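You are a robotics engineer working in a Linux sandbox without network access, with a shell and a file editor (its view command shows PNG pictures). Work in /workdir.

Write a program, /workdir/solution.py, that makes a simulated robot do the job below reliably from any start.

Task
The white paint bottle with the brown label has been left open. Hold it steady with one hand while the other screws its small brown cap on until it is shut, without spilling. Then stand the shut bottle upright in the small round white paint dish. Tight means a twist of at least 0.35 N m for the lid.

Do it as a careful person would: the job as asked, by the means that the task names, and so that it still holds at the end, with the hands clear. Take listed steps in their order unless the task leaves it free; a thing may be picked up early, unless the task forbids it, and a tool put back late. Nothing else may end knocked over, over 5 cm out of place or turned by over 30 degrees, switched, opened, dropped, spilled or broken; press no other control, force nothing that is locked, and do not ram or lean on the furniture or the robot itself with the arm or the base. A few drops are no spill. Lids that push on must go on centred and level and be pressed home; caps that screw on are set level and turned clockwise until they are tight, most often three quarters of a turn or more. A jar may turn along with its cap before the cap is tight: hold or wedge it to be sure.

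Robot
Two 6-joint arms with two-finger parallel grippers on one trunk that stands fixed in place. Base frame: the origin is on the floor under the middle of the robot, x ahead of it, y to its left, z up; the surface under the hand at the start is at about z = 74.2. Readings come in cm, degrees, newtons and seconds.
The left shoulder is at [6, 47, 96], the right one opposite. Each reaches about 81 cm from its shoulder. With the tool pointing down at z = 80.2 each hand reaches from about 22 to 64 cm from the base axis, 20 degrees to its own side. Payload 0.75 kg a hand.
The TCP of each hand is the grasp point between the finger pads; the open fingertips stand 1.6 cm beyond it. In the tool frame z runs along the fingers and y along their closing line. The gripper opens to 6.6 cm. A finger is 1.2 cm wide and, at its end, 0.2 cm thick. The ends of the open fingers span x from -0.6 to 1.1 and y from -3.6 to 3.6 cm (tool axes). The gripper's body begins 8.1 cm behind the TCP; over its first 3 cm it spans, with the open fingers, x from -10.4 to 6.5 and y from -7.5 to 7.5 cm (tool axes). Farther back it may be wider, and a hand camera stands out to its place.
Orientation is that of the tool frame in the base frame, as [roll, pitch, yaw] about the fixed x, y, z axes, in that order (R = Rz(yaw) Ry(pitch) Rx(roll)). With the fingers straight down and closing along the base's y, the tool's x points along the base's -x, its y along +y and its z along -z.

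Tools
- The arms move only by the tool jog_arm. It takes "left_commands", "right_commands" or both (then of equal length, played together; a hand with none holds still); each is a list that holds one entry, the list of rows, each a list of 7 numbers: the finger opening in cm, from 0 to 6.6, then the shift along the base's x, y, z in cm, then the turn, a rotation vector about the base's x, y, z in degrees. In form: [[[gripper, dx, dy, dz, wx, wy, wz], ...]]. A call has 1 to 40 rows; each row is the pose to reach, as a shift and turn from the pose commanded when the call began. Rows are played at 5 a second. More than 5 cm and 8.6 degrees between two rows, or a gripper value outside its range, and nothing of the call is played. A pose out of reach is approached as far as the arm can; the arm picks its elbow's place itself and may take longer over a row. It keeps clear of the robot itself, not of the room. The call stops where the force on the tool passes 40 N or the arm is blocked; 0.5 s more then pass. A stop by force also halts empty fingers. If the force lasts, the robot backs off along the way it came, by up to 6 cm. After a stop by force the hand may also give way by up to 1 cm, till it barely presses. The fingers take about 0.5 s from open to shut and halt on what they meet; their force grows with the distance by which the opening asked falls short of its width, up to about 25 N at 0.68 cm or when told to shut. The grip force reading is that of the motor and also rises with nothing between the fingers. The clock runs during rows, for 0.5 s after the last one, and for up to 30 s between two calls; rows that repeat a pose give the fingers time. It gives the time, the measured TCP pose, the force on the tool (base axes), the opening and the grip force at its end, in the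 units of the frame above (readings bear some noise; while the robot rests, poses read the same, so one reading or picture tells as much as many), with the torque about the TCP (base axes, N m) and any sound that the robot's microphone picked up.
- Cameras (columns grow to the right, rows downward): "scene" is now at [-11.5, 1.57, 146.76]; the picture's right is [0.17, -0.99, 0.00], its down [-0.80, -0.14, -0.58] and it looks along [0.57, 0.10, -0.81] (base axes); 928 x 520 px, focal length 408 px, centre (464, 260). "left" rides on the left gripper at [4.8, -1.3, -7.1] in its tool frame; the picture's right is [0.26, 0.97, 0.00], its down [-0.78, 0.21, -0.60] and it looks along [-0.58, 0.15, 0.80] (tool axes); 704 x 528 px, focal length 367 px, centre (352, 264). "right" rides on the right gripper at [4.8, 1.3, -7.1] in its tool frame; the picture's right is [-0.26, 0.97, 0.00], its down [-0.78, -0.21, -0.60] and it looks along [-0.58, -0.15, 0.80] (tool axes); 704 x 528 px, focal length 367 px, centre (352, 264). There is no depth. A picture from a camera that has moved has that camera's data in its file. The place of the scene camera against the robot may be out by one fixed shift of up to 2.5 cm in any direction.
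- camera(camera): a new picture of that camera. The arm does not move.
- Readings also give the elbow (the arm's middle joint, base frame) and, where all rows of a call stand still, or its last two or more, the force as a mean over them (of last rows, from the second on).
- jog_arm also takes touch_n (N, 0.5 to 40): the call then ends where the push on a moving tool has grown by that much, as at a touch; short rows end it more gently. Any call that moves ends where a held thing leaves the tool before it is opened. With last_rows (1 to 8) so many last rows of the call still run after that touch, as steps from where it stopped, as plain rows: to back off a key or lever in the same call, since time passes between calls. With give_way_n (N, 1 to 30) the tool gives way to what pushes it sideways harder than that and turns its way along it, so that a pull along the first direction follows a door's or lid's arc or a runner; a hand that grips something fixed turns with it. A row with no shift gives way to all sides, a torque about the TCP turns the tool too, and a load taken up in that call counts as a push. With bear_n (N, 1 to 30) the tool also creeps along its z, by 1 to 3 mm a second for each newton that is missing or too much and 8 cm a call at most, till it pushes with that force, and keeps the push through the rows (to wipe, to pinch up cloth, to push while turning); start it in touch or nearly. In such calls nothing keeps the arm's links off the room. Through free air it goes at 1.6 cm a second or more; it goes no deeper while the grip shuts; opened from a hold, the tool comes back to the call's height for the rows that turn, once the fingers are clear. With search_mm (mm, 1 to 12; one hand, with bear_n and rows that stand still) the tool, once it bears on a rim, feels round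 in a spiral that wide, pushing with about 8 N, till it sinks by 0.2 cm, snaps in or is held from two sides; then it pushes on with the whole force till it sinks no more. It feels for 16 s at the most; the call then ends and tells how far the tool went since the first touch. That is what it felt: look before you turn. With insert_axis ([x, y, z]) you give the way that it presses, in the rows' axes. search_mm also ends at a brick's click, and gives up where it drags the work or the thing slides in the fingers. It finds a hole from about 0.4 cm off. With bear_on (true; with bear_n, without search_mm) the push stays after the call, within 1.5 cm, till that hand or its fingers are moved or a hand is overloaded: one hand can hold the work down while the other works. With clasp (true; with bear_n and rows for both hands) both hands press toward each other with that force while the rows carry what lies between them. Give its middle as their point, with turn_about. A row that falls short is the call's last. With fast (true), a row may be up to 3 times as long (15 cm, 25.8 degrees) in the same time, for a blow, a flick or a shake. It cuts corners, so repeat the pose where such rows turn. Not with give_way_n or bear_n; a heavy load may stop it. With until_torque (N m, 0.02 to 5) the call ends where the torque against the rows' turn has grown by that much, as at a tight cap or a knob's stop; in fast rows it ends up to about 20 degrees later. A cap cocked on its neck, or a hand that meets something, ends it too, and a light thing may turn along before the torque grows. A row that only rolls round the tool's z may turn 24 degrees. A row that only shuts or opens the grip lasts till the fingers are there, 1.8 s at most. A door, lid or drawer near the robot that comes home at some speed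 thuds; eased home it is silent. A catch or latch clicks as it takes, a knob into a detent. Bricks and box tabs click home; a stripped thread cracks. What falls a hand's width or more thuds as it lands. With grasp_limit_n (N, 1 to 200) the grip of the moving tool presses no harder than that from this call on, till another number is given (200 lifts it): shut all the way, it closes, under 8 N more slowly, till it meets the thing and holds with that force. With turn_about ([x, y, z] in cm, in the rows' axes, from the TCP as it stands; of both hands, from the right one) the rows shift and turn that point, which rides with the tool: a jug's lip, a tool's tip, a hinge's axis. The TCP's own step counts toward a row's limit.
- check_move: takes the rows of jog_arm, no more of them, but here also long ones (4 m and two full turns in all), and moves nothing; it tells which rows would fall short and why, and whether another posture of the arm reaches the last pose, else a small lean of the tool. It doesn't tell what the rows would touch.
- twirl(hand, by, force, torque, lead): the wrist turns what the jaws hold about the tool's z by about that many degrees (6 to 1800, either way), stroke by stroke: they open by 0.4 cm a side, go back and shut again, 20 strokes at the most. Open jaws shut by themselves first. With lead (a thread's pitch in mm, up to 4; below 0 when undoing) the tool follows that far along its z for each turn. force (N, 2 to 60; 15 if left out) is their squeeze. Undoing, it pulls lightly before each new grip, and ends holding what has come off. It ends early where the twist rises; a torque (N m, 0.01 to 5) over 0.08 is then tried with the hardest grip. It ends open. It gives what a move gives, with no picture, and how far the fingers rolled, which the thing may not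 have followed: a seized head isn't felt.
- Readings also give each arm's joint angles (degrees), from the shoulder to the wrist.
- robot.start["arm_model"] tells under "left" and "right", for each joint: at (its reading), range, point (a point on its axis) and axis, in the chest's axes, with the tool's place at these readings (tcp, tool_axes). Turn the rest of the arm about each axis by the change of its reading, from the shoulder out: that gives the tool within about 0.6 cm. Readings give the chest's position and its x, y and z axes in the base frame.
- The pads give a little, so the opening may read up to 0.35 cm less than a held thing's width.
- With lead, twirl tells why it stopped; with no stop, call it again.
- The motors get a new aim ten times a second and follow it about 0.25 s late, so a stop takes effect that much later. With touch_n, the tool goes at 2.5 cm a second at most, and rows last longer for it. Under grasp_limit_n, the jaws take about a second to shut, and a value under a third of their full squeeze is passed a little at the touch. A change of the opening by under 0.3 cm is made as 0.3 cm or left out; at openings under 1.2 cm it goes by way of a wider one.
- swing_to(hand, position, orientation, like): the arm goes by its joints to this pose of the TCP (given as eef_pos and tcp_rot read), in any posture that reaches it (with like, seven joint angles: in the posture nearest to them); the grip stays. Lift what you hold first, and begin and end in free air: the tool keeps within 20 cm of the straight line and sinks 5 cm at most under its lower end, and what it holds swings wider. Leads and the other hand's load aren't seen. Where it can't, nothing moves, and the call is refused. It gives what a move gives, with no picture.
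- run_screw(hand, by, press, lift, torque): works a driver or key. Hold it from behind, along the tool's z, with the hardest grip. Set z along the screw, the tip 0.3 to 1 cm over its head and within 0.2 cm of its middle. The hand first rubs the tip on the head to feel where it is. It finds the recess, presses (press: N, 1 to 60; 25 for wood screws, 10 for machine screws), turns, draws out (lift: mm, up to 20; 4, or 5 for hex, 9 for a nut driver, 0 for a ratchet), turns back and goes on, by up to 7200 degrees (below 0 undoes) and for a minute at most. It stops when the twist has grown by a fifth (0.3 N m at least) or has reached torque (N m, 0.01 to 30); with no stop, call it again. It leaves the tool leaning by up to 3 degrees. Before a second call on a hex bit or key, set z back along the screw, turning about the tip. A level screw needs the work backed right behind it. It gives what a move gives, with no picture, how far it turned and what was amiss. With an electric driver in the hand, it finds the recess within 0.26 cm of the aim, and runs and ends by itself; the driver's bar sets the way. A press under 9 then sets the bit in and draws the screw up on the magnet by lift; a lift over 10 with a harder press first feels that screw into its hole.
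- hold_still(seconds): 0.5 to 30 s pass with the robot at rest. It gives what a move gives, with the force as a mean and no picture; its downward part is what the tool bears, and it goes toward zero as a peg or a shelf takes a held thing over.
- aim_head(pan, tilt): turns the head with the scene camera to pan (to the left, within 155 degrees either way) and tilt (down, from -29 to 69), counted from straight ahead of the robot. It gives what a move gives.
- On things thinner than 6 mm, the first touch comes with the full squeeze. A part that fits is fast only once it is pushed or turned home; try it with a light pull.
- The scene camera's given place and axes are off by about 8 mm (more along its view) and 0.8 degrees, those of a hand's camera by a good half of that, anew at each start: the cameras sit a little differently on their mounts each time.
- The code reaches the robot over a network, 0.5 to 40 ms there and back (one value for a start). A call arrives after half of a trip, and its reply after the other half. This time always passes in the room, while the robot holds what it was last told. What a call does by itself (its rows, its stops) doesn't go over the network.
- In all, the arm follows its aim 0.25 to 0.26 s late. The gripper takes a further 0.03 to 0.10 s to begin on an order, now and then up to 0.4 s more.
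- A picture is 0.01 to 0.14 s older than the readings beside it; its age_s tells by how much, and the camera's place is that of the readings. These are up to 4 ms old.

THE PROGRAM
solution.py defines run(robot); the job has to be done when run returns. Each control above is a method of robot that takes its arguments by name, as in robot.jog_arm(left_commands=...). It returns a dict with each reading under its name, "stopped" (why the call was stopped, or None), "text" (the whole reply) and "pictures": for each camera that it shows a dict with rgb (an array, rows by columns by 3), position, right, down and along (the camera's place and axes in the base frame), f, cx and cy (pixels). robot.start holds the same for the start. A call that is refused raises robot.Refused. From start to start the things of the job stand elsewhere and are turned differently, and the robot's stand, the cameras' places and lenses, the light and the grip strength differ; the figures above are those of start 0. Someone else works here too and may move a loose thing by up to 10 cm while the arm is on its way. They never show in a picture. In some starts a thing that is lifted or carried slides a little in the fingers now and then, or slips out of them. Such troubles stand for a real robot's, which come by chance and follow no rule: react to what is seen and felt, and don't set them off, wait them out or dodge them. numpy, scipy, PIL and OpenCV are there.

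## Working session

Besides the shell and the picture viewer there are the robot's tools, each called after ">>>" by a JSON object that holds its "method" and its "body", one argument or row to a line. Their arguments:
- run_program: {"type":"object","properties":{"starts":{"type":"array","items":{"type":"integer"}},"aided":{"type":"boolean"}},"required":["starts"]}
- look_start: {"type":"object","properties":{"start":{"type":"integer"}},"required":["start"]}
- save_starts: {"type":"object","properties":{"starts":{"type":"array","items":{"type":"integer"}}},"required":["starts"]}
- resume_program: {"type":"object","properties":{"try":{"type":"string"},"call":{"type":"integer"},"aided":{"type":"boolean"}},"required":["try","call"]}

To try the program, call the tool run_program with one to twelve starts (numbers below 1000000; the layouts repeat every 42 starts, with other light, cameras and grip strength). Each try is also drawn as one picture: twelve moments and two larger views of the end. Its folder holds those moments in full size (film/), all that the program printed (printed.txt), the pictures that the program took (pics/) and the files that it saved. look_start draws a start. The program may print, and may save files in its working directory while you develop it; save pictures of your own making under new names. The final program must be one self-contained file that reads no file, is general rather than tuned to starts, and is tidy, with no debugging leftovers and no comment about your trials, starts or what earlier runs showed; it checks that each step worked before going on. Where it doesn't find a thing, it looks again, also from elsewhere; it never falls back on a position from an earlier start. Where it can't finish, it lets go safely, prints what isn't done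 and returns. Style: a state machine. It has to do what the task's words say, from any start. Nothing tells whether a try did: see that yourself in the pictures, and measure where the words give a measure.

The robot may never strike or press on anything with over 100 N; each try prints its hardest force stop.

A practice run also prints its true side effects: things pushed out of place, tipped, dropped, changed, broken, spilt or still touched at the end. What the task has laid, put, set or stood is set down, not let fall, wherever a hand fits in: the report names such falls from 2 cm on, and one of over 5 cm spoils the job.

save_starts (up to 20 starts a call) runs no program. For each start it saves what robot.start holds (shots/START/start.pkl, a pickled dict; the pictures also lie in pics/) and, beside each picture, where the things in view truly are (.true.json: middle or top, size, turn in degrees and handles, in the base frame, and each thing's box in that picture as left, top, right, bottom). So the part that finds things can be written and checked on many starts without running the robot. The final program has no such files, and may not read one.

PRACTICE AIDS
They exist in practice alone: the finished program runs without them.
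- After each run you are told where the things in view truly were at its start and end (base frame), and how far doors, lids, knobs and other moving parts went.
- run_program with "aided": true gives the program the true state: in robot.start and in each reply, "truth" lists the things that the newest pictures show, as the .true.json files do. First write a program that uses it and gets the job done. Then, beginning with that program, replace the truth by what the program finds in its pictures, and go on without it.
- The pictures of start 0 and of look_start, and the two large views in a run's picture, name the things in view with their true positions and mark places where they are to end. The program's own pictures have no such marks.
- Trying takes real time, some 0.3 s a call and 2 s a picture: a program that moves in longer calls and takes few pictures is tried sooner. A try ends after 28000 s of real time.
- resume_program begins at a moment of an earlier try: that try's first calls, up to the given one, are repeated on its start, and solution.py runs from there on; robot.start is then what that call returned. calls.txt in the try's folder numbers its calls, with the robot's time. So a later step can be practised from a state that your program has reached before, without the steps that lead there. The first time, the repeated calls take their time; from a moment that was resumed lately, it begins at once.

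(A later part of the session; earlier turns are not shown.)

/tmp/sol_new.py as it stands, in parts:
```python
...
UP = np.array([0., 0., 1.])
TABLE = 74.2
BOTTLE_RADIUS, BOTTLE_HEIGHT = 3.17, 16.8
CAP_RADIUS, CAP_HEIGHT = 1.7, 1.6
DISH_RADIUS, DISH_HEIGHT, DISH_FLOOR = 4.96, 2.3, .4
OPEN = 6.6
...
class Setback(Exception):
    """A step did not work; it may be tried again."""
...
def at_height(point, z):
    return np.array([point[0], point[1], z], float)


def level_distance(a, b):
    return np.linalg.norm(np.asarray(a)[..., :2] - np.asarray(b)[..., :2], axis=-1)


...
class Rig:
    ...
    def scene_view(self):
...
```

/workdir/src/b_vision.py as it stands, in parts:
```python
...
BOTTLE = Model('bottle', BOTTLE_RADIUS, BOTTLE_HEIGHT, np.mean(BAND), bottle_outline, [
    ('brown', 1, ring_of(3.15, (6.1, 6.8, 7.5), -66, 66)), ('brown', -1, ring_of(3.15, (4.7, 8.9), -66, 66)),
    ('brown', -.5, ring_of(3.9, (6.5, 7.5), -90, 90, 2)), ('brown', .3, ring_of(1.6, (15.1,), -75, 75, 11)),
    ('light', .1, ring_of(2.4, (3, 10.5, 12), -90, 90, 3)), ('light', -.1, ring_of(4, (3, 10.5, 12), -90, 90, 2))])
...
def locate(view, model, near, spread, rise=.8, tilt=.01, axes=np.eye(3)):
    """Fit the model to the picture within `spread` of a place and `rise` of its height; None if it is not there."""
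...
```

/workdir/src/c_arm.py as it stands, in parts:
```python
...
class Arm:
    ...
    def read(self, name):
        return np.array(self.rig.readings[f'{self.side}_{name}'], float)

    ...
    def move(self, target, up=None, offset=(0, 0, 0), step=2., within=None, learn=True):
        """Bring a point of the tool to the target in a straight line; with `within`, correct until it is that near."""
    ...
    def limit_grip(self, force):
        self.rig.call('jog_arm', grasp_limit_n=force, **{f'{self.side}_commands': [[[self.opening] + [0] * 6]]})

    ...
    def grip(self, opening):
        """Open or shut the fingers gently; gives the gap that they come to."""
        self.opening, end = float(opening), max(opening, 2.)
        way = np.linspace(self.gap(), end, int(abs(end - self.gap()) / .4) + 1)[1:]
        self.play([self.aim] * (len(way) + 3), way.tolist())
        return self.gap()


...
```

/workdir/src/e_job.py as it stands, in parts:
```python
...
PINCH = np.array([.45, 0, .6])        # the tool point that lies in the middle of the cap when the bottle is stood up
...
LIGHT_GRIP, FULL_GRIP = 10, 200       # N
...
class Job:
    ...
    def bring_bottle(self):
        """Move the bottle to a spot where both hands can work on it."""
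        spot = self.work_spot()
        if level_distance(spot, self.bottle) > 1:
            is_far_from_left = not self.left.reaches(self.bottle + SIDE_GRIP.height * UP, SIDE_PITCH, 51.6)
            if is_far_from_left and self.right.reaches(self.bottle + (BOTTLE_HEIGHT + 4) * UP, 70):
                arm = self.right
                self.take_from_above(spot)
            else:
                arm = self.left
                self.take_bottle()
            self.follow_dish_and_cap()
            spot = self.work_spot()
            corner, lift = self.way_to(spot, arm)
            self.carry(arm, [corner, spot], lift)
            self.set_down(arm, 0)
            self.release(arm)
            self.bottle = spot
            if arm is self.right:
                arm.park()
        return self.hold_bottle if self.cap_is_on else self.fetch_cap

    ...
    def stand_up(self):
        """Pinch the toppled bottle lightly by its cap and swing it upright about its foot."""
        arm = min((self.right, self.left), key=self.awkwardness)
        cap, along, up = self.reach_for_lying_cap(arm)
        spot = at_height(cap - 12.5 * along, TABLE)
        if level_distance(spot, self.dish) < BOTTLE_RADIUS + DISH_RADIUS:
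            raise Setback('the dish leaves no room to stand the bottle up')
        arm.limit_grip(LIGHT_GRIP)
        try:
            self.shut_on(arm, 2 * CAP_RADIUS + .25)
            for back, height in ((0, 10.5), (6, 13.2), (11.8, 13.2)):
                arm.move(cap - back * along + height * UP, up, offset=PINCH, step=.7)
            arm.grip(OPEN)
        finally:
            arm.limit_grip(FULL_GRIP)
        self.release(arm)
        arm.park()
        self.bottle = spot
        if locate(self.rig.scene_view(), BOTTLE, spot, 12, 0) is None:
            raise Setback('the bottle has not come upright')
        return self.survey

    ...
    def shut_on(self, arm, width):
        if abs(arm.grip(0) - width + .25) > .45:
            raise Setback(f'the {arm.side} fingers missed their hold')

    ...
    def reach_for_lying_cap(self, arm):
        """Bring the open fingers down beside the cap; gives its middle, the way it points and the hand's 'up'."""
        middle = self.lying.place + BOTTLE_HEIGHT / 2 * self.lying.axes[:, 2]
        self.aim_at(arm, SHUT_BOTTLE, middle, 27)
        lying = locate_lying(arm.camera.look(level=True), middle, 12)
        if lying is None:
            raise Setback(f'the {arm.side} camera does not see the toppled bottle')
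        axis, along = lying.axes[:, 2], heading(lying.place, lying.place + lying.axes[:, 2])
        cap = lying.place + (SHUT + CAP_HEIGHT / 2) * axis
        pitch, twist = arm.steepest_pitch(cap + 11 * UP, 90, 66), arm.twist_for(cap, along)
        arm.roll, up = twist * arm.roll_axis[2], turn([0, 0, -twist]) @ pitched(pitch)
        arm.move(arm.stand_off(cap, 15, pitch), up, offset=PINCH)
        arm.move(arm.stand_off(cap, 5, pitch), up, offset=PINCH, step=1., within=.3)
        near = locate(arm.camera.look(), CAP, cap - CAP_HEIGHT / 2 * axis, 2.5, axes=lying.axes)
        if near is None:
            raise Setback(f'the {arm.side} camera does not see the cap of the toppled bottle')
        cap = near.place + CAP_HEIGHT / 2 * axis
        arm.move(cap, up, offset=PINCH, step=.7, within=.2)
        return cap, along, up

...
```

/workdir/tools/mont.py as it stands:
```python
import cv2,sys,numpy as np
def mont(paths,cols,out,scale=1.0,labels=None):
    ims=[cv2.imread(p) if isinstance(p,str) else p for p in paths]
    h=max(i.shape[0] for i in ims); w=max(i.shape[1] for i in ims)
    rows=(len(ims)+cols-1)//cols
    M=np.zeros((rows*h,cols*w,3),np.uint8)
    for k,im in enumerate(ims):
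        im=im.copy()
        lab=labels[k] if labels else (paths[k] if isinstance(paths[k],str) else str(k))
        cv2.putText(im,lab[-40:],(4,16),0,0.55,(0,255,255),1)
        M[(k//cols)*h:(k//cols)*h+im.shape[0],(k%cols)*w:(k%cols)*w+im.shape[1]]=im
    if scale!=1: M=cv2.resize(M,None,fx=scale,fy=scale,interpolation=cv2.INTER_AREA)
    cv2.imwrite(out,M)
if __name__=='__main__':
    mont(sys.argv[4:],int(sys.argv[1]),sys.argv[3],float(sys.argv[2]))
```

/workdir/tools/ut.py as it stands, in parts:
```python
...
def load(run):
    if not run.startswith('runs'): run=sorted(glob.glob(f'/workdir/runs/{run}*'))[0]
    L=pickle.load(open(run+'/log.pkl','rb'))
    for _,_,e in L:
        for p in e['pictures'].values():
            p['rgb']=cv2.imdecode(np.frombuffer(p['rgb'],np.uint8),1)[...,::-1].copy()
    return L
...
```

```bash
cd /workdir && python3 - <<'E'
p='src/e_job.py'; s=open(p).read()
old=s[s.index("        spot = at_height(cap - 12.5 * along, TABLE)"):s.index("            arm.grip(OPEN)\n        finally:")]
new='''        spots = cap - np.arange(13, 4, -1)[:, None] * along
        spot = spots[(level_distance(spots, self.dish) > BOTTLE_RADIUS + DISH_RADIUS + 2).argmax()]
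        arm.limit_grip(LIGHT_GRIP)
        try:
            self.shut_on(arm, 2 * CAP_RADIUS + .25)
            for ahead, height in ((13, 10.5), (7, 13.2), (1.5, 13.2)):
                arm.move(spot + ahead * along + height * UP, up, offset=PINCH, step=.7)
'''
s=s.replace(old,new)
s=s.replace('''        spots = cap - np.arange(13, 4, -1)[:, None] * along
        spot = spots[(level_distance(spots, self.dish) > BOTTLE_RADIUS + DISH_RADIUS + 2).argmax()]
''','''        spots = cap - np.arange(13, 4, -1)[:, None] * along
        spots = spots[level_distance(spots, self.dish) > BOTTLE_RADIUS + DISH_RADIUS + 2]
        if not len(spots):
            raise Setback('the dish leaves no room to stand the bottle up')
''').replace("arm.move(spot + ahead * along + height * UP","arm.move(spots[0] + ahead * along + height * UP")
s=s.replace('''        self.bottle = spot
        if locate(self.rig.scene_view(), BOTTLE, spot, 12, 0) is None:''','''        self.bottle = at_height(spots[0], TABLE)
        if locate(self.rig.scene_view(), BOTTLE, self.bottle, 12, 0) is None:''')
s=s.replace('''        if near is None:
            raise Setback(f'the {arm.side} camera does not see the cap of the toppled bottle')
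        cap = near.place + CAP_HEIGHT / 2 * axis
''','''        if near is not None:
            cap = near.place + CAP_HEIGHT / 2 * axis
''')
open(p,'w').write(s)
E
grep -n "def stand_up" -A 26 src/e_job.py; tools/dev.sh dev/slack.py
```

```text
240:    def stand_up(self):
241-        """Pinch the toppled bottle lightly by its cap and swing it upright about its foot."""
242-        arm = min((self.right, self.left), key=self.awkwardness)
243-        cap, along, up = self.reach_for_lying_cap(arm)
244-        spots = cap - np.arange(13, 4, -1)[:, None] * along
245-        spots = spots[level_distance(spots, self.dish) > BOTTLE_RADIUS + DISH_RADIUS + 2]
246-        if not len(spots):
247-            raise Setback('the dish leaves no room to stand the bottle up')
248-        arm.limit_grip(LIGHT_GRIP)
249-        try:
250-            self.shut_on(arm, 2 * CAP_RADIUS + .25)
251-            for ahead, height in ((13, 10.5), (7, 13.2), (1.5, 13.2)):
252-                arm.move(spots[0] + ahead * along + height * UP, up, offset=PINCH, step=.7)
253-            arm.grip(OPEN)
254-        finally:
255-            arm.limit_grip(FULL_GRIP)
256-        self.release(arm)
257-        arm.park()
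258-        self.bottle = at_height(spots[0], TABLE)
259-        if locate(self.rig.scene_view(), BOTTLE, self.bottle, 12, 0) is None:
260-            raise Setback('the bottle has not come upright')
261-        return self.survey
262-
263-    def finish(self):
264-        self.is_done = True
265-        self.left.park()
266-        return None
```

>>> {"method": "run_program", "body": {
  "starts": [232,274,210,214,217,223,230,235,242,249,229,233],
  "aided": true
}}

```text
start 232: the program ran to its end; ended at 535 s after 283 calls; force stops 0; side effects: none; picture: runs/055_start232/film.png
truly, at the start (base frame, cm): sepia wash bottle middle [45.4, 1.1, 82.6], turned 23.0 degrees; paint dish middle [26.9, -15.8, 75.4], turned 129.0 degrees; flatbed scanner scan button middle [44.0, -22.8, 83.5], slid to -0.0 (shut 0.0, open 0.2); scanner lid middle [71.3, -24.7, 85.0], turned to -0.0 degrees (shut 0.0, open 80.0); lid middle [58.0, 12.7, 75.0], turned -45.0 degrees
truly, at the end (base frame, cm): sepia wash bottle middle [27.0, -16.2, 83.0], turned -56.0 degrees; paint dish middle [26.9, -15.8, 75.4], turned 129.0 degrees; lid middle [27.0, -16.2, 91.0], turned -37.0 degrees; flatbed scanner scan button middle [44.0, -22.8, 83.5], slid to -0.0 (shut 0.0, open 0.2)
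truly, parts that move: flatbed scanner scan button slides from 0 (shut) to 2 (open) mm: -0 at the start, -0 to -0 on the way, -0 at the end; scanner lid turns from 0 (shut) to 80 (open) degrees: -0 at the start, -0 to -0 on the way, -0 at the end
  slack at 7.6 call 161 row 4 of 13 bottle [34.6, -9.5, 86.1]
  after crossing: bottle [41.6, -1.7, 77.3] 90 dish [26.9, -15.8, 75.4] gap 0.0 slide 0.05
stand_in_dish: the right fingers have lost their hold
  stand_up at call 171 from [41.6, -1.7, 77.3] 90 lid [46.7, 4.5, 77.3]
  stand_up ends [40.6, 2.0, 77.3] 90
stand_up: the right arm was stopped: stopped in row 3 (right hand): the held thing left the tool; the commanded pose is now the measured one
  stand_up at call 192 from [40.6, 2.0, 77.3] 90 lid [45.6, 8.2, 77.3]
  stand_up ends [38.2, -0.1, 82.6] 0
  after crossing: bottle [27.3, -16.8, 85.7] 0 dish [26.9, -15.8, 75.4] gap 5.92 slide 0.0

start 274: the program ran to its end; ended at 432 s after 225 calls; force stops 0; side effects: none; picture: runs/055_start274/film.png
truly, at the start (base frame, cm): sepia wash bottle middle [45.4, 1.1, 82.6], turned 23.0 degrees; paint dish middle [26.9, -15.8, 75.4], turned 129.0 degrees; flatbed scanner scan button middle [44.0, -22.8, 83.5], slid to -0.0 (shut 0.0, open 0.2); lid middle [58.0, 12.8, 75.0], turned -45.0 degrees; scanner lid middle [71.4, -24.6, 85.0], turned to -0.0 degrees (shut 0.0, open 80.0)
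truly, at the end (base frame, cm): sepia wash bottle middle [27.0, -15.8, 83.0], turned 21.0 degrees; paint dish middle [26.9, -15.8, 75.4], turned 130.0 degrees; lid middle [27.0, -15.8, 91.0], turned 35.0 degrees; flatbed scanner scan button middle [44.0, -22.8, 83.5], slid to -0.0 (shut 0.0, open 0.2)
truly, parts that move: flatbed scanner scan button slides from 0 (shut) to 2 (open) mm: -0 at the start, -0 to -0 on the way, -0 at the end; scanner lid turns from 0 (shut) to 80 (open) degrees: -0 at the start, -0 to -0 on the way, -0 at the end
  slack at 4.1 call 148 row 2 of 13 bottle [30.8, -13.1, 86.0]
  after crossing: bottle [39.9, -5.4, 77.3] 90 dish [26.9, -15.8, 75.4] gap 0.0 slide 0.05
stand_in_dish: the right fingers have lost their hold
  stand_up at call 158 from [39.9, -5.4, 77.3] 90 lid [46.1, -0.4, 77.3]
  stand_up ends [34.4, -9.1, 82.6] 0
  after crossing: bottle [27.1, -16.8, 86.0] 0 dish [26.9, -15.8, 75.4] gap 5.95 slide 0.0

start 210: the program ran to its end; ended at 385 s after 213 calls; force stops 0; side effects: none; picture: runs/055_start210/film.png
truly, at the start (base frame, cm): sepia wash bottle middle [48.2, 7.7, 82.6], turned -91.0 degrees; paint dish middle [27.5, -11.2, 75.4], turned -59.0 degrees; flatbed scanner scan button middle [44.0, -22.8, 83.5], slid to -0.0 (shut 0.0, open 0.2)
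truly, at the end (base frame, cm): sepia wash bottle middle [27.8, -10.9, 83.0], turned -127.0 degrees; paint dish middle [27.4, -11.3, 75.4], turned -59.0 degrees; lid middle [27.8, -10.9, 91.0], turned 7.0 degrees; flatbed scanner scan button middle [44.0, -22.8, 83.5], slid to -0.0 (shut 0.0, open 0.2)
truly, parts that move: flatbed scanner scan button slides from 0 (shut) to 2 (open) mm: -0 at the start, -0 to -0 on the way, -0 at the end; scanner lid turns from 0 (shut) to 80 (open) degrees: -0 at the start, -0 to -0 on the way, -0 at the end
  slack at 6.5 call 161 row 10 of 15 bottle [36.7, -3.6, 86.3]
  after crossing: bottle [34.2, -4.8, 82.7] 4 dish [27.4, -11.3, 75.4] gap 0.0 slide 0.05
stand_in_dish: the right fingers have lost their hold
  after crossing: bottle [27.8, -10.6, 86.2] 0 dish [27.4, -11.3, 75.4] gap 5.96 slide 0.0

start 214: the program ran to its end; ended at 658 s after 348 calls; force stops 0; side effects: none; picture: runs/055_start214/film.png
truly, at the start (base frame, cm): sepia wash bottle middle [47.9, -4.9, 82.6], turned -54.0 degrees; paint dish middle [24.9, -15.4, 75.4], turned 56.0 degrees; flatbed scanner scan button middle [36.9, -29.8, 83.5], slid to -0.0 (shut 0.0, open 0.2); lid middle [50.9, 5.7, 75.0], turned -45.0 degrees; scanner lid middle [64.3, -31.7, 85.0], turned to -0.0 degrees (shut 0.0, open 80.0)
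truly, at the end (base frame, cm): sepia wash bottle middle [24.7, -15.3, 83.0], turned -56.0 degrees; paint dish middle [24.7, -15.6, 75.4], turned 55.0 degrees; lid middle [24.7, -15.3, 91.0], turned 32.0 degrees; flatbed scanner scan button middle [36.9, -29.8, 83.5], slid to -0.0 (shut 0.0, open 0.2); scanner lid middle [64.3, -31.7, 85.0], turned to -0.0 degrees (shut 0.0, open 80.0)
truly, parts that move: flatbed scanner scan button slides from 0 (shut) to 2 (open) mm: -0 at the start, -0 to -0 on the way, -0 at the end; scanner lid turns from 0 (shut) to 80 (open) degrees: -0 at the start, -0 to -0 on the way, -0 at the end
bring_bottle: the bottle slides in the fingers
bring_bottle: the bottle slides in the fingers
bring_bottle: the bottle slides in the fingers
stand_in_dish: the bottle slides in the fingers
  slack at 6.5 call 294 row 8 of 14 bottle [34.3, -8.8, 86.3]
  after crossing: bottle [31.4, -9.8, 82.6] 0 dish [24.7, -15.6, 75.4] gap 2.14 slide 0.7
stand_in_dish: the right fingers have lost their hold
  after crossing: bottle [25.1, -15.2, 86.3] 0 dish [24.7, -15.6, 75.4] gap 5.92 slide 0.05

start 217: the program ran to its end; ended at 686 s after 304 calls; force stops 0; side effects: wash bottle tipped; wash bottle was dropped, not set down; picture: runs/055_start217/film.png
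truly, at the start (base frame, cm): sepia wash bottle middle [57.1, -0.5, 82.6], turned 149.0 degrees; paint dish middle [28.1, -14.4, 75.4], turned -162.0 degrees; flatbed scanner scan button middle [40.4, -26.3, 83.5], slid to -0.0 (shut 0.0, open 0.2); lid middle [54.4, 9.2, 75.0], turned -45.0 degrees; scanner lid middle [67.8, -28.2, 85.0], turned to -0.0 degrees (shut 0.0, open 80.0)
truly, at the end (base frame, cm): sepia wash bottle middle [26.2, -18.4, 79.5], turned 159.0 degrees; paint dish middle [27.8, -14.5, 75.4], turned -158.0 degrees; lid middle [23.9, -25.8, 81.4], turned -3.0 degrees; flatbed scanner scan button middle [40.4, -26.3, 83.5], slid to -0.0 (shut 0.0, open 0.2)
truly, parts that move: flatbed scanner scan button slides from 0 (shut) to 2 (open) mm: -0 at the start, -0 to -0 on the way, -0 at the end; scanner lid turns from 0 (shut) to 80 (open) degrees: -0 at the start, -0 to -0 on the way, -0 at the end
  slack at 2.9 call 163 row 6 of 14 bottle [32.4, -10.3, 86.4]
  after crossing: bottle [26.1, -18.4, 79.5] 76 dish [27.8, -14.5, 75.4] gap 0.0 slide 0.0
stand_in_dish: the right fingers have lost their hold
  stand_up at call 174 from [26.2, -18.4, 79.5] 76 lid [23.9, -25.8, 81.5]
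  stand_up ends [26.2, -18.4, 79.5] 76
stand_up: the dish leaves no room to stand the bottle up
  stand_up at call 189 from [26.2, -18.4, 79.5] 76 lid [23.9, -25.8, 81.5]
  stand_up ends [26.2, -18.4, 79.5] 76
stand_up: the dish leaves no room to stand the bottle up
  stand_up at call 204 from [26.2, -18.4, 79.5] 76 lid [23.9, -25.8, 81.5]
  stand_up ends [26.2, -18.4, 79.5] 76
stand_up: the dish leaves no room to stand the bottle up
  stand_up at call 219 from [26.2, -18.4, 79.5] 76 lid [23.9, -25.8, 81.4]
  stand_up ends [26.2, -18.4, 79.5] 76
stand_up: the dish leaves no room to stand the bottle up
  stand_up at call 234 from [26.2, -18.4, 79.5] 76 lid [23.9, -25.8, 81.4]
  stand_up ends [26.2, -18.4, 79.5] 76
stand_up: the dish leaves no room to stand the bottle up
  stand_up at call 249 from [26.2, -18.4, 79.5] 76 lid [23.9, -25.8, 81.4]
  stand_up ends [26.2, -18.4, 79.5] 76
stand_up: the dish leaves no room to stand the bottle up
  stand_up at call 264 from [26.2, -18.4, 79.5] 76 lid [23.9, -25.8, 81.4]
  stand_up ends [26.2, -18.4, 79.5] 76
stand_up: the dish leaves no room to stand the bottle up
  stand_up at call 279 from [26.2, -18.4, 79.5] 76 lid [23.9, -25.8, 81.4]
  stand_up ends [26.2, -18.4, 79.5] 76
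stand_up: the dish leaves no room to stand the bottle up
  stand_up at call 294 from [26.2, -18.4, 79.5] 76 lid [23.9, -25.8, 81.4]
  stand_up ends [26.2, -18.4, 79.5] 76
stand_up: the dish leaves no room to stand the bottle up
Not done: the bottle does not stand in the dish.

start 223: the program ran to its end; ended at 471 s after 256 calls; force stops 0; side effects: none; picture: runs/055_start223/film.png
truly, at the start (base frame, cm): sepia wash bottle middle [45.4, 10.6, 82.6], turned 121.0 degrees; paint dish middle [35.2, -11.3, 75.4], turned -166.0 degrees; flatbed scanner scan button middle [40.4, -26.3, 83.5], slid to -0.0 (shut 0.0, open 0.2); lid middle [54.4, 9.2, 75.0], turned -45.0 degrees; scanner lid middle [67.8, -28.2, 85.0], turned to -0.0 degrees (shut 0.0, open 80.0)
truly, at the end (base frame, cm): sepia wash bottle middle [35.2, -11.1, 83.0], turned 100.0 degrees; paint dish middle [35.2, -11.3, 75.4], turned -166.0 degrees; lid middle [35.2, -11.1, 91.0], turned 30.0 degrees; flatbed scanner scan button middle [40.4, -26.3, 83.5], slid to -0.0 (shut 0.0, open 0.2)
truly, parts that move: flatbed scanner scan button slides from 0 (shut) to 2 (open) mm: -0 at the start, -0 to -0 on the way, -0 at the end; scanner lid turns from 0 (shut) to 80 (open) degrees: -0 at the start, -0 to -0 on the way, -0 at the end
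  slack at 8.8 call 162 row 3 of 14 bottle [33.7, -0.8, 85.9]
  after crossing: bottle [33.5, -1.2, 82.6] 0 dish [35.2, -11.3, 75.4] gap 0.0 slide 0.05
stand_in_dish: the right fingers have lost their hold
  after crossing: bottle [33.3, -1.6, 84.5] 1 dish [35.2, -11.3, 75.4] gap 5.81 slide 1.85
stand_in_dish: the bottle slides in the fingers
  after crossing: bottle [34.9, -12.0, 86.2] 1 dish [35.2, -11.3, 75.4] gap 5.82 slide 0.1

start 230: the program ran to its end; ended at 456 s after 239 calls; force stops 0; side effects: none; picture: runs/055_start230/film.png
truly, at the start (base frame, cm): sepia wash bottle middle [34.2, -20.7, 82.6], turned -112.0 degrees; paint dish middle [24.4, -11.8, 75.4], turned 3.0 degrees; flatbed scanner scan button middle [40.4, -26.3, 83.5], slid to -0.0 (shut 0.0, open 0.2); scanner lid middle [67.8, -28.2, 85.0], turned to -0.0 degrees (shut 0.0, open 80.0); lid middle [54.4, 9.2, 75.0], turned -45.0 degrees
truly, at the end (base frame, cm): sepia wash bottle middle [24.6, -11.6, 83.0], turned -131.0 degrees; paint dish middle [24.4, -11.8, 75.4], turned 3.0 degrees; lid middle [24.6, -11.6, 91.0], turned 0.0 degrees; flatbed scanner scan button middle [40.4, -26.3, 83.5], slid to -0.0 (shut 0.0, open 0.2)
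truly, parts that move: flatbed scanner scan button slides from 0 (shut) to 2 (open) mm: -0 at the start, -0 to -0 on the way, -0 at the end; scanner lid turns from 0 (shut) to 80 (open) degrees: -0 at the start, -0 to -0 on the way, -0 at the end
  slack at 5.3 call 161 row 3 of 14 bottle [30.8, -9.3, 86.3]
  after crossing: bottle [40.7, -6.5, 77.3] 90 dish [24.4, -11.8, 75.4] gap 0.0 slide 0.1
stand_in_dish: the right fingers have lost their hold
  stand_up at call 171 from [40.7, -6.5, 77.3] 90 lid [48.4, -4.4, 77.3]
  stand_up ends [35.1, -6.8, 82.6] 0
  after crossing: bottle [25.5, -11.6, 86.2] 1 dish [24.4, -11.8, 75.4] gap 5.8 slide 0.05

start 235: the program ran to its end; ended at 506 s after 297 calls; force stops 0; side effects: none; picture: runs/055_start235/film.png
truly, at the start (base frame, cm): sepia wash bottle middle [38.8, -17.9, 82.6], turned 10.0 degrees; paint dish middle [25.4, -24.5, 75.4], turned -33.0 degrees; flatbed scanner scan button middle [36.9, -29.8, 83.5], slid to -0.0 (shut 0.0, open 0.2); scanner lid middle [64.3, -31.7, 85.0], turned to -0.0 degrees (shut 0.0, open 80.0); lid middle [50.9, 5.7, 75.0], turned -45.0 degrees
truly, at the end (base frame, cm): sepia wash bottle middle [25.3, -24.5, 83.0], turned -10.0 degrees; paint dish middle [25.3, -24.6, 75.4], turned -32.0 degrees; lid middle [25.3, -24.5, 91.0], turned -3.0 degrees; flatbed scanner scan button middle [36.9, -29.8, 83.5], slid to -0.0 (shut 0.0, open 0.2); scanner lid middle [64.3, -31.7, 85.0], turned to -0.0 degrees (shut 0.0, open 80.0)
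truly, parts that move: flatbed scanner scan button slides from 0 (shut) to 2 (open) mm: -0 at the start, -0 to -0 on the way, -0 at the end; scanner lid turns from 0 (shut) to 80 (open) degrees: -0 at the start, -0 to -0 on the way, -0 at the end
  slack at 6.5 call 221 row 5 of 13 bottle [29.6, -15.6, 86.2]
  after crossing: bottle [34.3, -7.8, 77.3] 90 dish [25.3, -24.6, 75.4] gap 0.0 slide 0.05
stand_in_dish: the right fingers have lost their hold
  stand_up at call 231 from [34.3, -7.8, 77.3] 90 lid [38.2, -0.8, 77.3]
  stand_up ends [30.4, -14.6, 82.6] 0
  after crossing: bottle [24.9, -24.8, 86.4] 1 dish [25.3, -24.6, 75.4] gap 5.89 slide 0.1

start 242: the program ran to its end; ended at 375 s after 207 calls; force stops 0; side effects: none; picture: runs/055_start242/film.png
truly, at the start (base frame, cm): sepia wash bottle middle [40.3, 0.2, 82.6], turned 146.0 degrees; paint dish middle [26.7, -7.8, 75.4], turned 119.0 degrees; flatbed scanner scan button middle [40.5, -26.3, 83.5], slid to -0.0 (shut 0.0, open 0.2); scanner lid middle [67.8, -28.2, 85.0], turned to -0.0 degrees (shut 0.0, open 80.0); lid middle [54.4, 9.2, 75.0], turned -45.0 degrees
truly, at the end (base frame, cm): sepia wash bottle middle [26.8, -7.5, 83.0], turned 154.0 degrees; paint dish middle [26.7, -7.8, 75.4], turned 119.0 degrees; flatbed scanner scan button middle [40.5, -26.3, 83.5], slid to -0.0 (shut 0.0, open 0.2); lid middle [26.8, -7.5, 91.0], turned 31.0 degrees
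truly, parts that move: flatbed scanner scan button slides from 0 (shut) to 2 (open) mm: -0 at the start, -0 to -0 on the way, -0 at the end; scanner lid turns from 0 (shut) to 80 (open) degrees: -0 at the start, -0 to -0 on the way, -0 at the end
  slack at 8.8 call 148 row 5 of 14 bottle [38.2, -5.1, 86.2]
  after crossing: bottle [34.1, -3.0, 82.6] 0 dish [26.7, -7.8, 75.4] gap 0.0 slide 0.05
stand_in_dish: the right fingers have lost their hold
  after crossing: bottle [26.7, -7.5, 86.4] 1 dish [26.7, -7.8, 75.4] gap 5.98 slide 0.1

start 249: the program ran to its end; ended at 397 s after 226 calls; force stops 0; side effects: none; picture: runs/055_start249/film.png
truly, at the start (base frame, cm): sepia wash bottle middle [54.4, -3.2, 82.6], turned 36.0 degrees; paint dish middle [26.4, -12.6, 75.4], turned 25.0 degrees; flatbed scanner scan button middle [40.5, -26.3, 83.5], slid to -0.0 (shut 0.0, open 0.2); lid middle [54.4, 9.2, 75.0], turned -45.0 degrees; scanner lid middle [67.8, -28.2, 85.0], turned to -0.0 degrees (shut 0.0, open 80.0)
truly, at the end (base frame, cm): sepia wash bottle middle [26.4, -12.4, 83.0], turned 31.0 degrees; paint dish middle [26.4, -12.6, 75.4], turned 25.0 degrees; lid middle [26.4, -12.4, 91.0], turned 40.0 degrees; flatbed scanner scan button middle [40.5, -26.3, 83.5], slid to -0.0 (shut 0.0, open 0.2)
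truly, parts that move: flatbed scanner scan button slides from 0 (shut) to 2 (open) mm: -0 at the start, -0 to -0 on the way, -0 at the end; scanner lid turns from 0 (shut) to 80 (open) degrees: -0 at the start, -0 to -0 on the way, -0 at the end
  slack at 7.6 call 176 row 5 of 13 bottle [35.7, -7.7, 86.3]
  after crossing: bottle [33.6, -8.0, 82.7] 4 dish [26.4, -12.6, 75.4] gap 0.0 slide 0.05
stand_in_dish: the right fingers have lost their hold
  after crossing: bottle [26.6, -12.2, 86.1] 0 dish [26.4, -12.6, 75.4] gap 6.0 slide 0.05

start 229: the program ran to its end; ended at 451 s after 253 calls; force stops 0; side effects: none; picture: runs/055_start229/film.png
truly, at the start (base frame, cm): sepia wash bottle middle [64.4, 11.8, 82.6], turned -131.0 degrees; paint dish middle [46.8, -11.2, 75.4], turned -105.0 degrees; flatbed scanner scan button middle [44.0, -29.8, 83.5], slid to -0.0 (shut 0.0, open 0.2); lid middle [58.0, 5.7, 75.0], turned -45.0 degrees
truly, at the end (base frame, cm): sepia wash bottle middle [46.4, -11.0, 83.0], turned -164.0 degrees; paint dish middle [46.8, -11.2, 75.4], turned -106.0 degrees; flatbed scanner scan button middle [44.0, -29.8, 83.5], slid to -0.0 (shut 0.0, open 0.2); lid middle [46.4, -11.0, 91.0], turned 28.0 degrees
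truly, parts that move: flatbed scanner scan button slides from 0 (shut) to 2 (open) mm: -0 at the start, -0 to -0 on the way, -0 at the end; printer paper drawer slides from 0 (shut) to 306 (open) mm: 0 at the start, 0 to 0 on the way, 0 at the end; scanner lid turns from 0 (shut) to 80 (open) degrees: -0 at the start, -0 to -0 on the way, -0 at the end
  slack at 4.1 call 184 row 4 of 15 bottle [42.1, -7.3, 86.5]
  after crossing: bottle [46.6, -10.7, 84.3] 10 dish [46.8, -11.2, 75.4] gap 6.24 slide 2.8
stand_in_dish: the bottle hangs askew in the fingers
  after crossing: bottle [47.0, -10.7, 86.8] 1 dish [46.8, -11.2, 75.4] gap 5.96 slide 0.1

start 233: the program ran to its end; ended at 914 s after 406 calls; force stops 0; side effects: wash bottle tipped; wash bottle was dropped, not set down; picture: runs/055_start233/film.png
truly, at the start (base frame, cm): sepia wash bottle middle [61.0, 3.9, 82.6], turned 114.0 degrees; paint dish middle [39.5, -3.2, 75.4], turned 7.0 degrees; flatbed scanner scan button middle [40.5, -26.3, 83.5], slid to -0.0 (shut 0.0, open 0.2); lid middle [54.4, 9.2, 75.0], turned -45.0 degrees; scanner lid middle [67.8, -28.2, 85.0], turned to -0.0 degrees (shut 0.0, open 80.0)
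truly, at the end (base frame, cm): sepia wash bottle middle [28.2, -17.0, 77.3], turned 140.0 degrees; paint dish middle [39.5, -3.2, 75.4], turned 7.0 degrees; flatbed scanner scan button middle [40.5, -26.3, 83.5], slid to -0.0 (shut 0.0, open 0.2); lid middle [23.0, -23.0, 77.3], turned -40.0 degrees; scanner lid middle [67.8, -28.2, 85.0], turned to -0.0 degrees (shut 0.0, open 80.0)
truly, parts that move: flatbed scanner scan button slides from 0 (shut) to 2 (open) mm: -0 at the start, -0 to -0 on the way, -0 at the end; scanner lid turns from 0 (shut) to 80 (open) degrees: -0 at the start, -0 to -0 on the way, -0 at the end; printer paper drawer slides from 0 (shut) to 306 (open) mm: 0 at the start, 0 to 0 on the way, 0 at the end
  slack at 6.5 call 176 row 9 of 13 bottle [33.5, -13.4, 86.1]
  after crossing: bottle [28.2, -17.0, 77.3] 90 dish [39.5, -3.2, 75.4] gap 0.0 slide 0.05
stand_in_dish: the right fingers have lost their hold
  stand_up at call 186 from [28.2, -17.0, 77.3] 90 lid [23.0, -23.0, 77.3]
  stand_up ends [28.2, -17.0, 77.3] 90
stand_up: the right arm fell short of its aim
  stand_up at call 205 from [28.2, -17.0, 77.3] 90 lid [23.0, -23.0, 77.3]
  stand_up ends [28.2, -17.0, 77.3] 90
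stand_up: the right arm fell short of its aim
back_away: the right arm fell short of its aim
back_away: the right arm fell short of its aim
  stand_up at call 230 from [28.2, -17.0, 77.3] 90 lid [23.0, -23.0, 77.3]
  stand_up ends [28.2, -17.0, 77.3] 90
stand_up: the right fingers missed their hold
  stand_up at call 257 from [28.2, -17.0, 77.3] 90 lid [23.0, -23.0, 77.3]
  stand_up ends [28.2, -17.0, 77.3] 90
stand_up: the right arm fell short of its aim
  stand_up at call 282 from [28.2, -17.0, 77.3] 90 lid [23.0, -23.0, 77.3]
  stand_up ends [28.2, -17.0, 77.3] 90
stand_up: the right fingers missed their hold
  stand_up at call 310 from [28.2, -17.0, 77.3] 90 lid [23.0, -23.0, 77.3]
  stand_up ends [28.2, -17.0, 77.3] 90
stand_up: the right fingers missed their hold
  stand_up at call 337 from [28.2, -17.0, 77.3] 90 lid [23.0, -23.0, 77.3]
  stand_up ends [28.2, -17.0, 77.3] 90
stand_up: the right fingers missed their hold
  stand_up at call 364 from [28.2, -17.0, 77.3] 90 lid [23.0, -23.0, 77.3]
  stand_up ends [28.2, -17.0, 77.3] 90
stand_up: the right arm fell short of its aim
back_away: the right arm fell short of its aim
  stand_up at call 388 from [28.2, -17.0, 77.3] 90 lid [23.0, -23.0, 77.3]
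  stand_up ends [28.2, -17.0, 77.3] 90
stand_up: the right arm fell short of its aim
Not done: the bottle does not stand in the dish.
```

```bash
cd /workdir && python3 tools/x5.py 055_start233 184 206; python3 - <<'E'
import pickle
log=pickle.load(open('/workdir/runs/055_start233/log.pkl','rb'))
for i in range(186,200):
    n,kw,e=log[i]
    print(i,n,e.get('right_joint angles'), e.get('text','')[:260].replace('\n',' | '))
E
```

```text
185 camera scene ('bottle', array([ 31. , -11.2,  77.6]), [-0.66, -0.75, 0.01], np.float64(0.91), 87)
186 r 13 [  6.6 -13.1  -3.5  -5.4  12.8 -10.2  18. ] tcp [ 15.1 -34.4 100.7] rot [-175.1   30.1 -117.4] gap 6.61 0.0 B ([28.2, -17.0, 77.3], 90) L [23.0, -23.0, 77.3] 
187 r 7 [ 6.6  0.   0.1 -2.8 -0.4  0.3  0.2] tcp [ 15.1 -34.4  97.9] rot [-175.2   29.3 -116.9] gap 6.61 0.0 B ([28.2, -17.0, 77.3], 90) L [23.0, -23.0, 77.3] 
188 camera right ('bottle', array([ 34.1, -10.9,  77.1]), [-0.65, -0.76, 0.02], np.float64(0.79), 76)
189 r 21 [  6.6   8.9  11.4  -4.6 -24.3  17.1 -10. ] tcp [ 23.9 -23.   93. ] rot [-176.8   -1.1 -127.6] gap 6.61 0.0 B ([28.2, -17.0, 77.3], 90) L [23.0, -23.0, 77.3] 
190 r 18 [  6.6  -0.1   0.3 -10.    0.5   0.5   1.1] tcp [ 23.8 -22.9  83. ] rot [-177.3   -0.8 -126.5] gap 6.61 0.0 B ([28.2, -17.0, 77.3], 90) L [23.0, -23.0, 77.3] 
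191 camera right ('cap', array([ 23.8, -22.4,  77.4]), [-0.65, -0.76, 0.02], np.float64(0.68), 54)
192 r 14 [ 6.6 -0.2  0.5 -5.1  0.3  0.4  0.9] tcp [ 23.6 -22.7  80.3] rot [-177.5   -0.9 -126.2] gap 6.61 0.1 B ([28.2, -17.0, 77.3], 90) L [23.0, -23.0, 77.3] 
193 r 10 [ 6.6 -0.2 -0.2 -0.4 -0.4  0.3  0.1] tcp [ 22.9 -23.6  80.5] rot [-177.5   -3.7 -126.6] gap 6.61 0.1 B ([28.2, -17.0, 77.3], 90) L [23.0, -23.0, 77.3] 
194 r 12 [ 6.6 -0.  -0.  -0.1 -0.  -0.   0.1] tcp [ 22.2 -25.   81.6] rot [-176.9   -7.3 -129.6] gap 6.61 0.0 B ([28.2, -17.0, 77.3], 90) L [23.0, -23.0, 77.3] 
195 r 18 [ 6.6  0.   0.1  0.   0.2 -0.2  0.5] tcp [ 21.1 -27.6  84.1] rot [-175.4  -13.2 -138.7] gap 6.58 0.0 B ([28.2, -17.0, 77.3], 90) L [23.0, -23.0, 77.3] 
196 r 3 [6.6 0.  0.  0.  0.  0.  0. ] tcp [ 21.1 -27.7  84.2] rot [-175.4  -13.2 -138.7] gap 6.58 0.1 B ([28.2, -17.0, 77.3], 90) L [23.0, -23.0, 77.3] 
197 r 28 [ 6.6 -4.4 -3.7  6.3 -0.4 -0.4  6.3] tcp [ 16.5 -31.5  90.9] rot [-175.1  -13.1 -132. ] gap 6.61 0.0 B ([28.2, -17.0, 77.3], 90) L [23.0, -23.0, 77.3] 
198 r 13 [ 6.6 -0.1 -0.2 10.   0.1 -0.5  0.2] tcp [ 16.5 -31.4 101. ] rot [-174.7  -12.5 -132.1] gap 6.61 0.0 B ([28.2, -17.0, 77.3], 90) L [23.0, -23.0, 77.3] 
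199 r 21 [  6.6  11.8   0.5   5.9  20.  -17.6  -3.5] tcp [ 28.4 -30.8 106.4] rot [-176.1   13.6 -135.5] gap 6.61 0.1 B ([28.2, -17.0, 77.3], 90) L [23.0, -23.0, 77.3] 
204 camera scene ('bottle', array([ 30.9, -11. ,  77.9]), [-0.66, -0.75, -0.01], np.float64(0.94), 90)
205 r 14 [  6.6 -12.9  -3.1  -6.   12.2 -10.   18.6] tcp [ 15.2 -34.2 100.1] rot [-175.3   29.2 -117.2] gap 6.61 0.1 B ([28.2, -17.0, 77.3], 90) L [23.0, -23.0, 77.3] 
186 jog_arm [56.2, -64.0, 0.0, 147.4, -1.8, 66.2, -4.9] clock: 352.2 | left_eef_pos: [27.75, 30.24, 106.03] | left_tcp_rot: [-175.1, 17.0, 152.0] | left_force: [-2.9, 0.4, -0.9] | left_torque: [-0.12, -0.16, 0.02] | left_finger_gap: 6.61 | left_grip_force: 0.1 | left_joint angles: [35.7, -27.4, 0.0, 118.0, 2.7, 72.1, 6.5] | left_e
187 jog_arm [55.5, -63.8, 0.0, 152.5, -1.2, 61.7, -6.1] clock: 354.2 | left_eef_pos: [27.75, 30.25, 106.02] | left_tcp_rot: [-175.1, 16.9, 152.0] | left_force: [-2.6, 2.4, -0.2] | left_torque: [-0.05, -0.17, 0.0] | left_finger_gap: 6.61 | left_grip_force: 0.0 | left_joint angles: [35.7, -27.4, 0.0, 118.0, 2.7, 72.1, 6.5] | left_el
188 camera None taken
189 jog_arm [55.3, -4.6, 0.0, 121.2, -3.5, 64.7, 4.3] clock: 362.5 | left_eef_pos: [27.75, 30.25, 105.99] | left_tcp_rot: [-175.1, 16.8, 152.0] | left_force: [-2.5, 0.7, 0.1] | left_torque: [-0.03, -0.1, 0.02] | left_finger_gap: 6.61 | left_grip_force: 0.0 | left_joint angles: [35.7, -27.3, 0.0, 118.0, 2.7, 72.1, 6.5] | left_elb
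190 jog_arm [55.4, 7.6, 0.0, 129.5, -3.9, 43.9, 4.7] clock: 366.6 | left_eef_pos: [27.76, 30.24, 105.96] | left_tcp_rot: [-175.1, 16.8, 152.0] | left_force: [-2.1, 0.1, -0.4] | left_torque: [-0.02, -0.05, 0.03] | left_finger_gap: 6.61 | left_grip_force: 0.1 | left_joint angles: [35.7, -27.3, 0.0, 118.0, 2.8, 72.1, 6.5] | left_e
191 camera None taken
192 jog_arm [55.7, 12.1, 0.0, 130.4, -4.0, 38.6, 5.0] clock: 368.7 | left_eef_pos: [27.76, 30.24, 105.96] | left_tcp_rot: [-175.1, 16.7, 152.0] | left_force: [-2.1, 0.4, -0.6] | left_torque: [-0.03, -0.08, 0.05] | left_finger_gap: 6.61 | left_grip_force: 0.1 | left_joint angles: [35.7, -27.3, 0.0, 118.0, 2.8, 72.1, 6.5] | left_e
193 jog_arm [55.7, 11.8, 0.0, 130.7, -3.6, 41.3, 5.0] clock: 370.1 | left_eef_pos: [27.76, 30.24, 105.95] | left_tcp_rot: [-175.1, 16.7, 152.0] | left_force: [0.9, 0.7, 2.6] | left_torque: [0.03, 0.09, -0.03] | left_finger_gap: 6.61 | left_grip_force: 0.1 | left_joint angles: [35.7, -27.3, 0.0, 118.0, 2.8, 72.1, 6.5] | left_elbo
194 jog_arm [55.4, 9.6, 0.0, 131.0, -3.3, 47.0, 7.2] clock: 371.6 | left_eef_pos: [27.75, 30.24, 105.93] | left_tcp_rot: [-175.1, 16.7, 152.0] | left_force: [0.3, 0.5, 2.0] | left_torque: [0.06, 0.07, -0.06] | left_finger_gap: 6.61 | left_grip_force: 0.0 | left_joint angles: [35.7, -27.3, 0.0, 118.0, 2.8, 72.1, 6.5] | left_elbo
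195 jog_arm [53.4, 5.4, 0.0, 131.2, -2.1, 57.4, 12.9] clock: 373.1 | left_eef_pos: [27.74, 30.23, 105.91] | left_tcp_rot: [-175.1, 16.7, 152.0] | left_force: [0.3, 0.9, 2.1] | left_torque: [0.04, 0.04, -0.01] | left_finger_gap: 6.61 | left_grip_force: 0.1 | left_joint angles: [35.7, -27.3, 0.0, 118.0, 2.8, 72.1, 6.5] | left_elbo
196 jog_arm [53.4, 5.3, 0.0, 131.2, -2.1, 57.4, 12.9] clock: 374.3 | left_eef_pos: [27.71, 30.24, 105.91] | left_tcp_rot: [-175.1, 16.7, 152.0] | left_force: [-0.2, 0.9, 2.1] | left_mean force: [0.41, 0.76, 1.96] | left_torque: [0.06, 0.09, -0.02] | left_finger_gap: 6.61 | left_grip_force: 0.1 | left_joint angles: [35.8, -27.3, 
197 jog_arm [58.6, -14.5, 0.0, 137.3, -2.6, 71.0, 11.1] clock: 380.4 | left_eef_pos: [27.7, 30.24, 105.87] | left_tcp_rot: [-175.1, 16.6, 151.9] | left_force: [-0.4, 1.6, 0.7] | left_torque: [0.06, 0.07, -0.05] | left_finger_gap: 6.61 | left_grip_force: 0.0 | left_joint angles: [35.8, -27.2, 0.0, 118.1, 2.8, 72.1, 6.5] | left_elbo
198 jog_arm [59.0, -22.8, 0.0, 123.4, -2.9, 92.7, 10.7] clock: 383.6 | left_eef_pos: [27.7, 30.23, 105.85] | left_tcp_rot: [-175.2, 16.6, 151.9] | left_force: [0.0, 1.4, 0.6] | left_torque: [0.02, 0.07, 0.0] | left_finger_gap: 6.61 | left_grip_force: 0.1 | left_joint angles: [35.8, -27.2, 0.0, 118.1, 2.8, 72.1, 6.5] | left_elbow: 
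199 jog_arm [37.6, -24.8, 0.0, 114.8, -2.4, 76.1, -6.1] clock: 388.4 | left_eef_pos: [27.69, 30.23, 105.84] | left_tcp_rot: [-175.2, 16.6, 151.9] | left_force: [-0.5, 1.1, 0.2] | left_torque: [0.03, 0.03, -0.02] | left_finger_gap: 6.61 | left_grip_force: 0.0 | left_joint angles: [35.8, -27.2, 0.0, 118.1, 2.7, 72.1, 6.5] | left_elb
```

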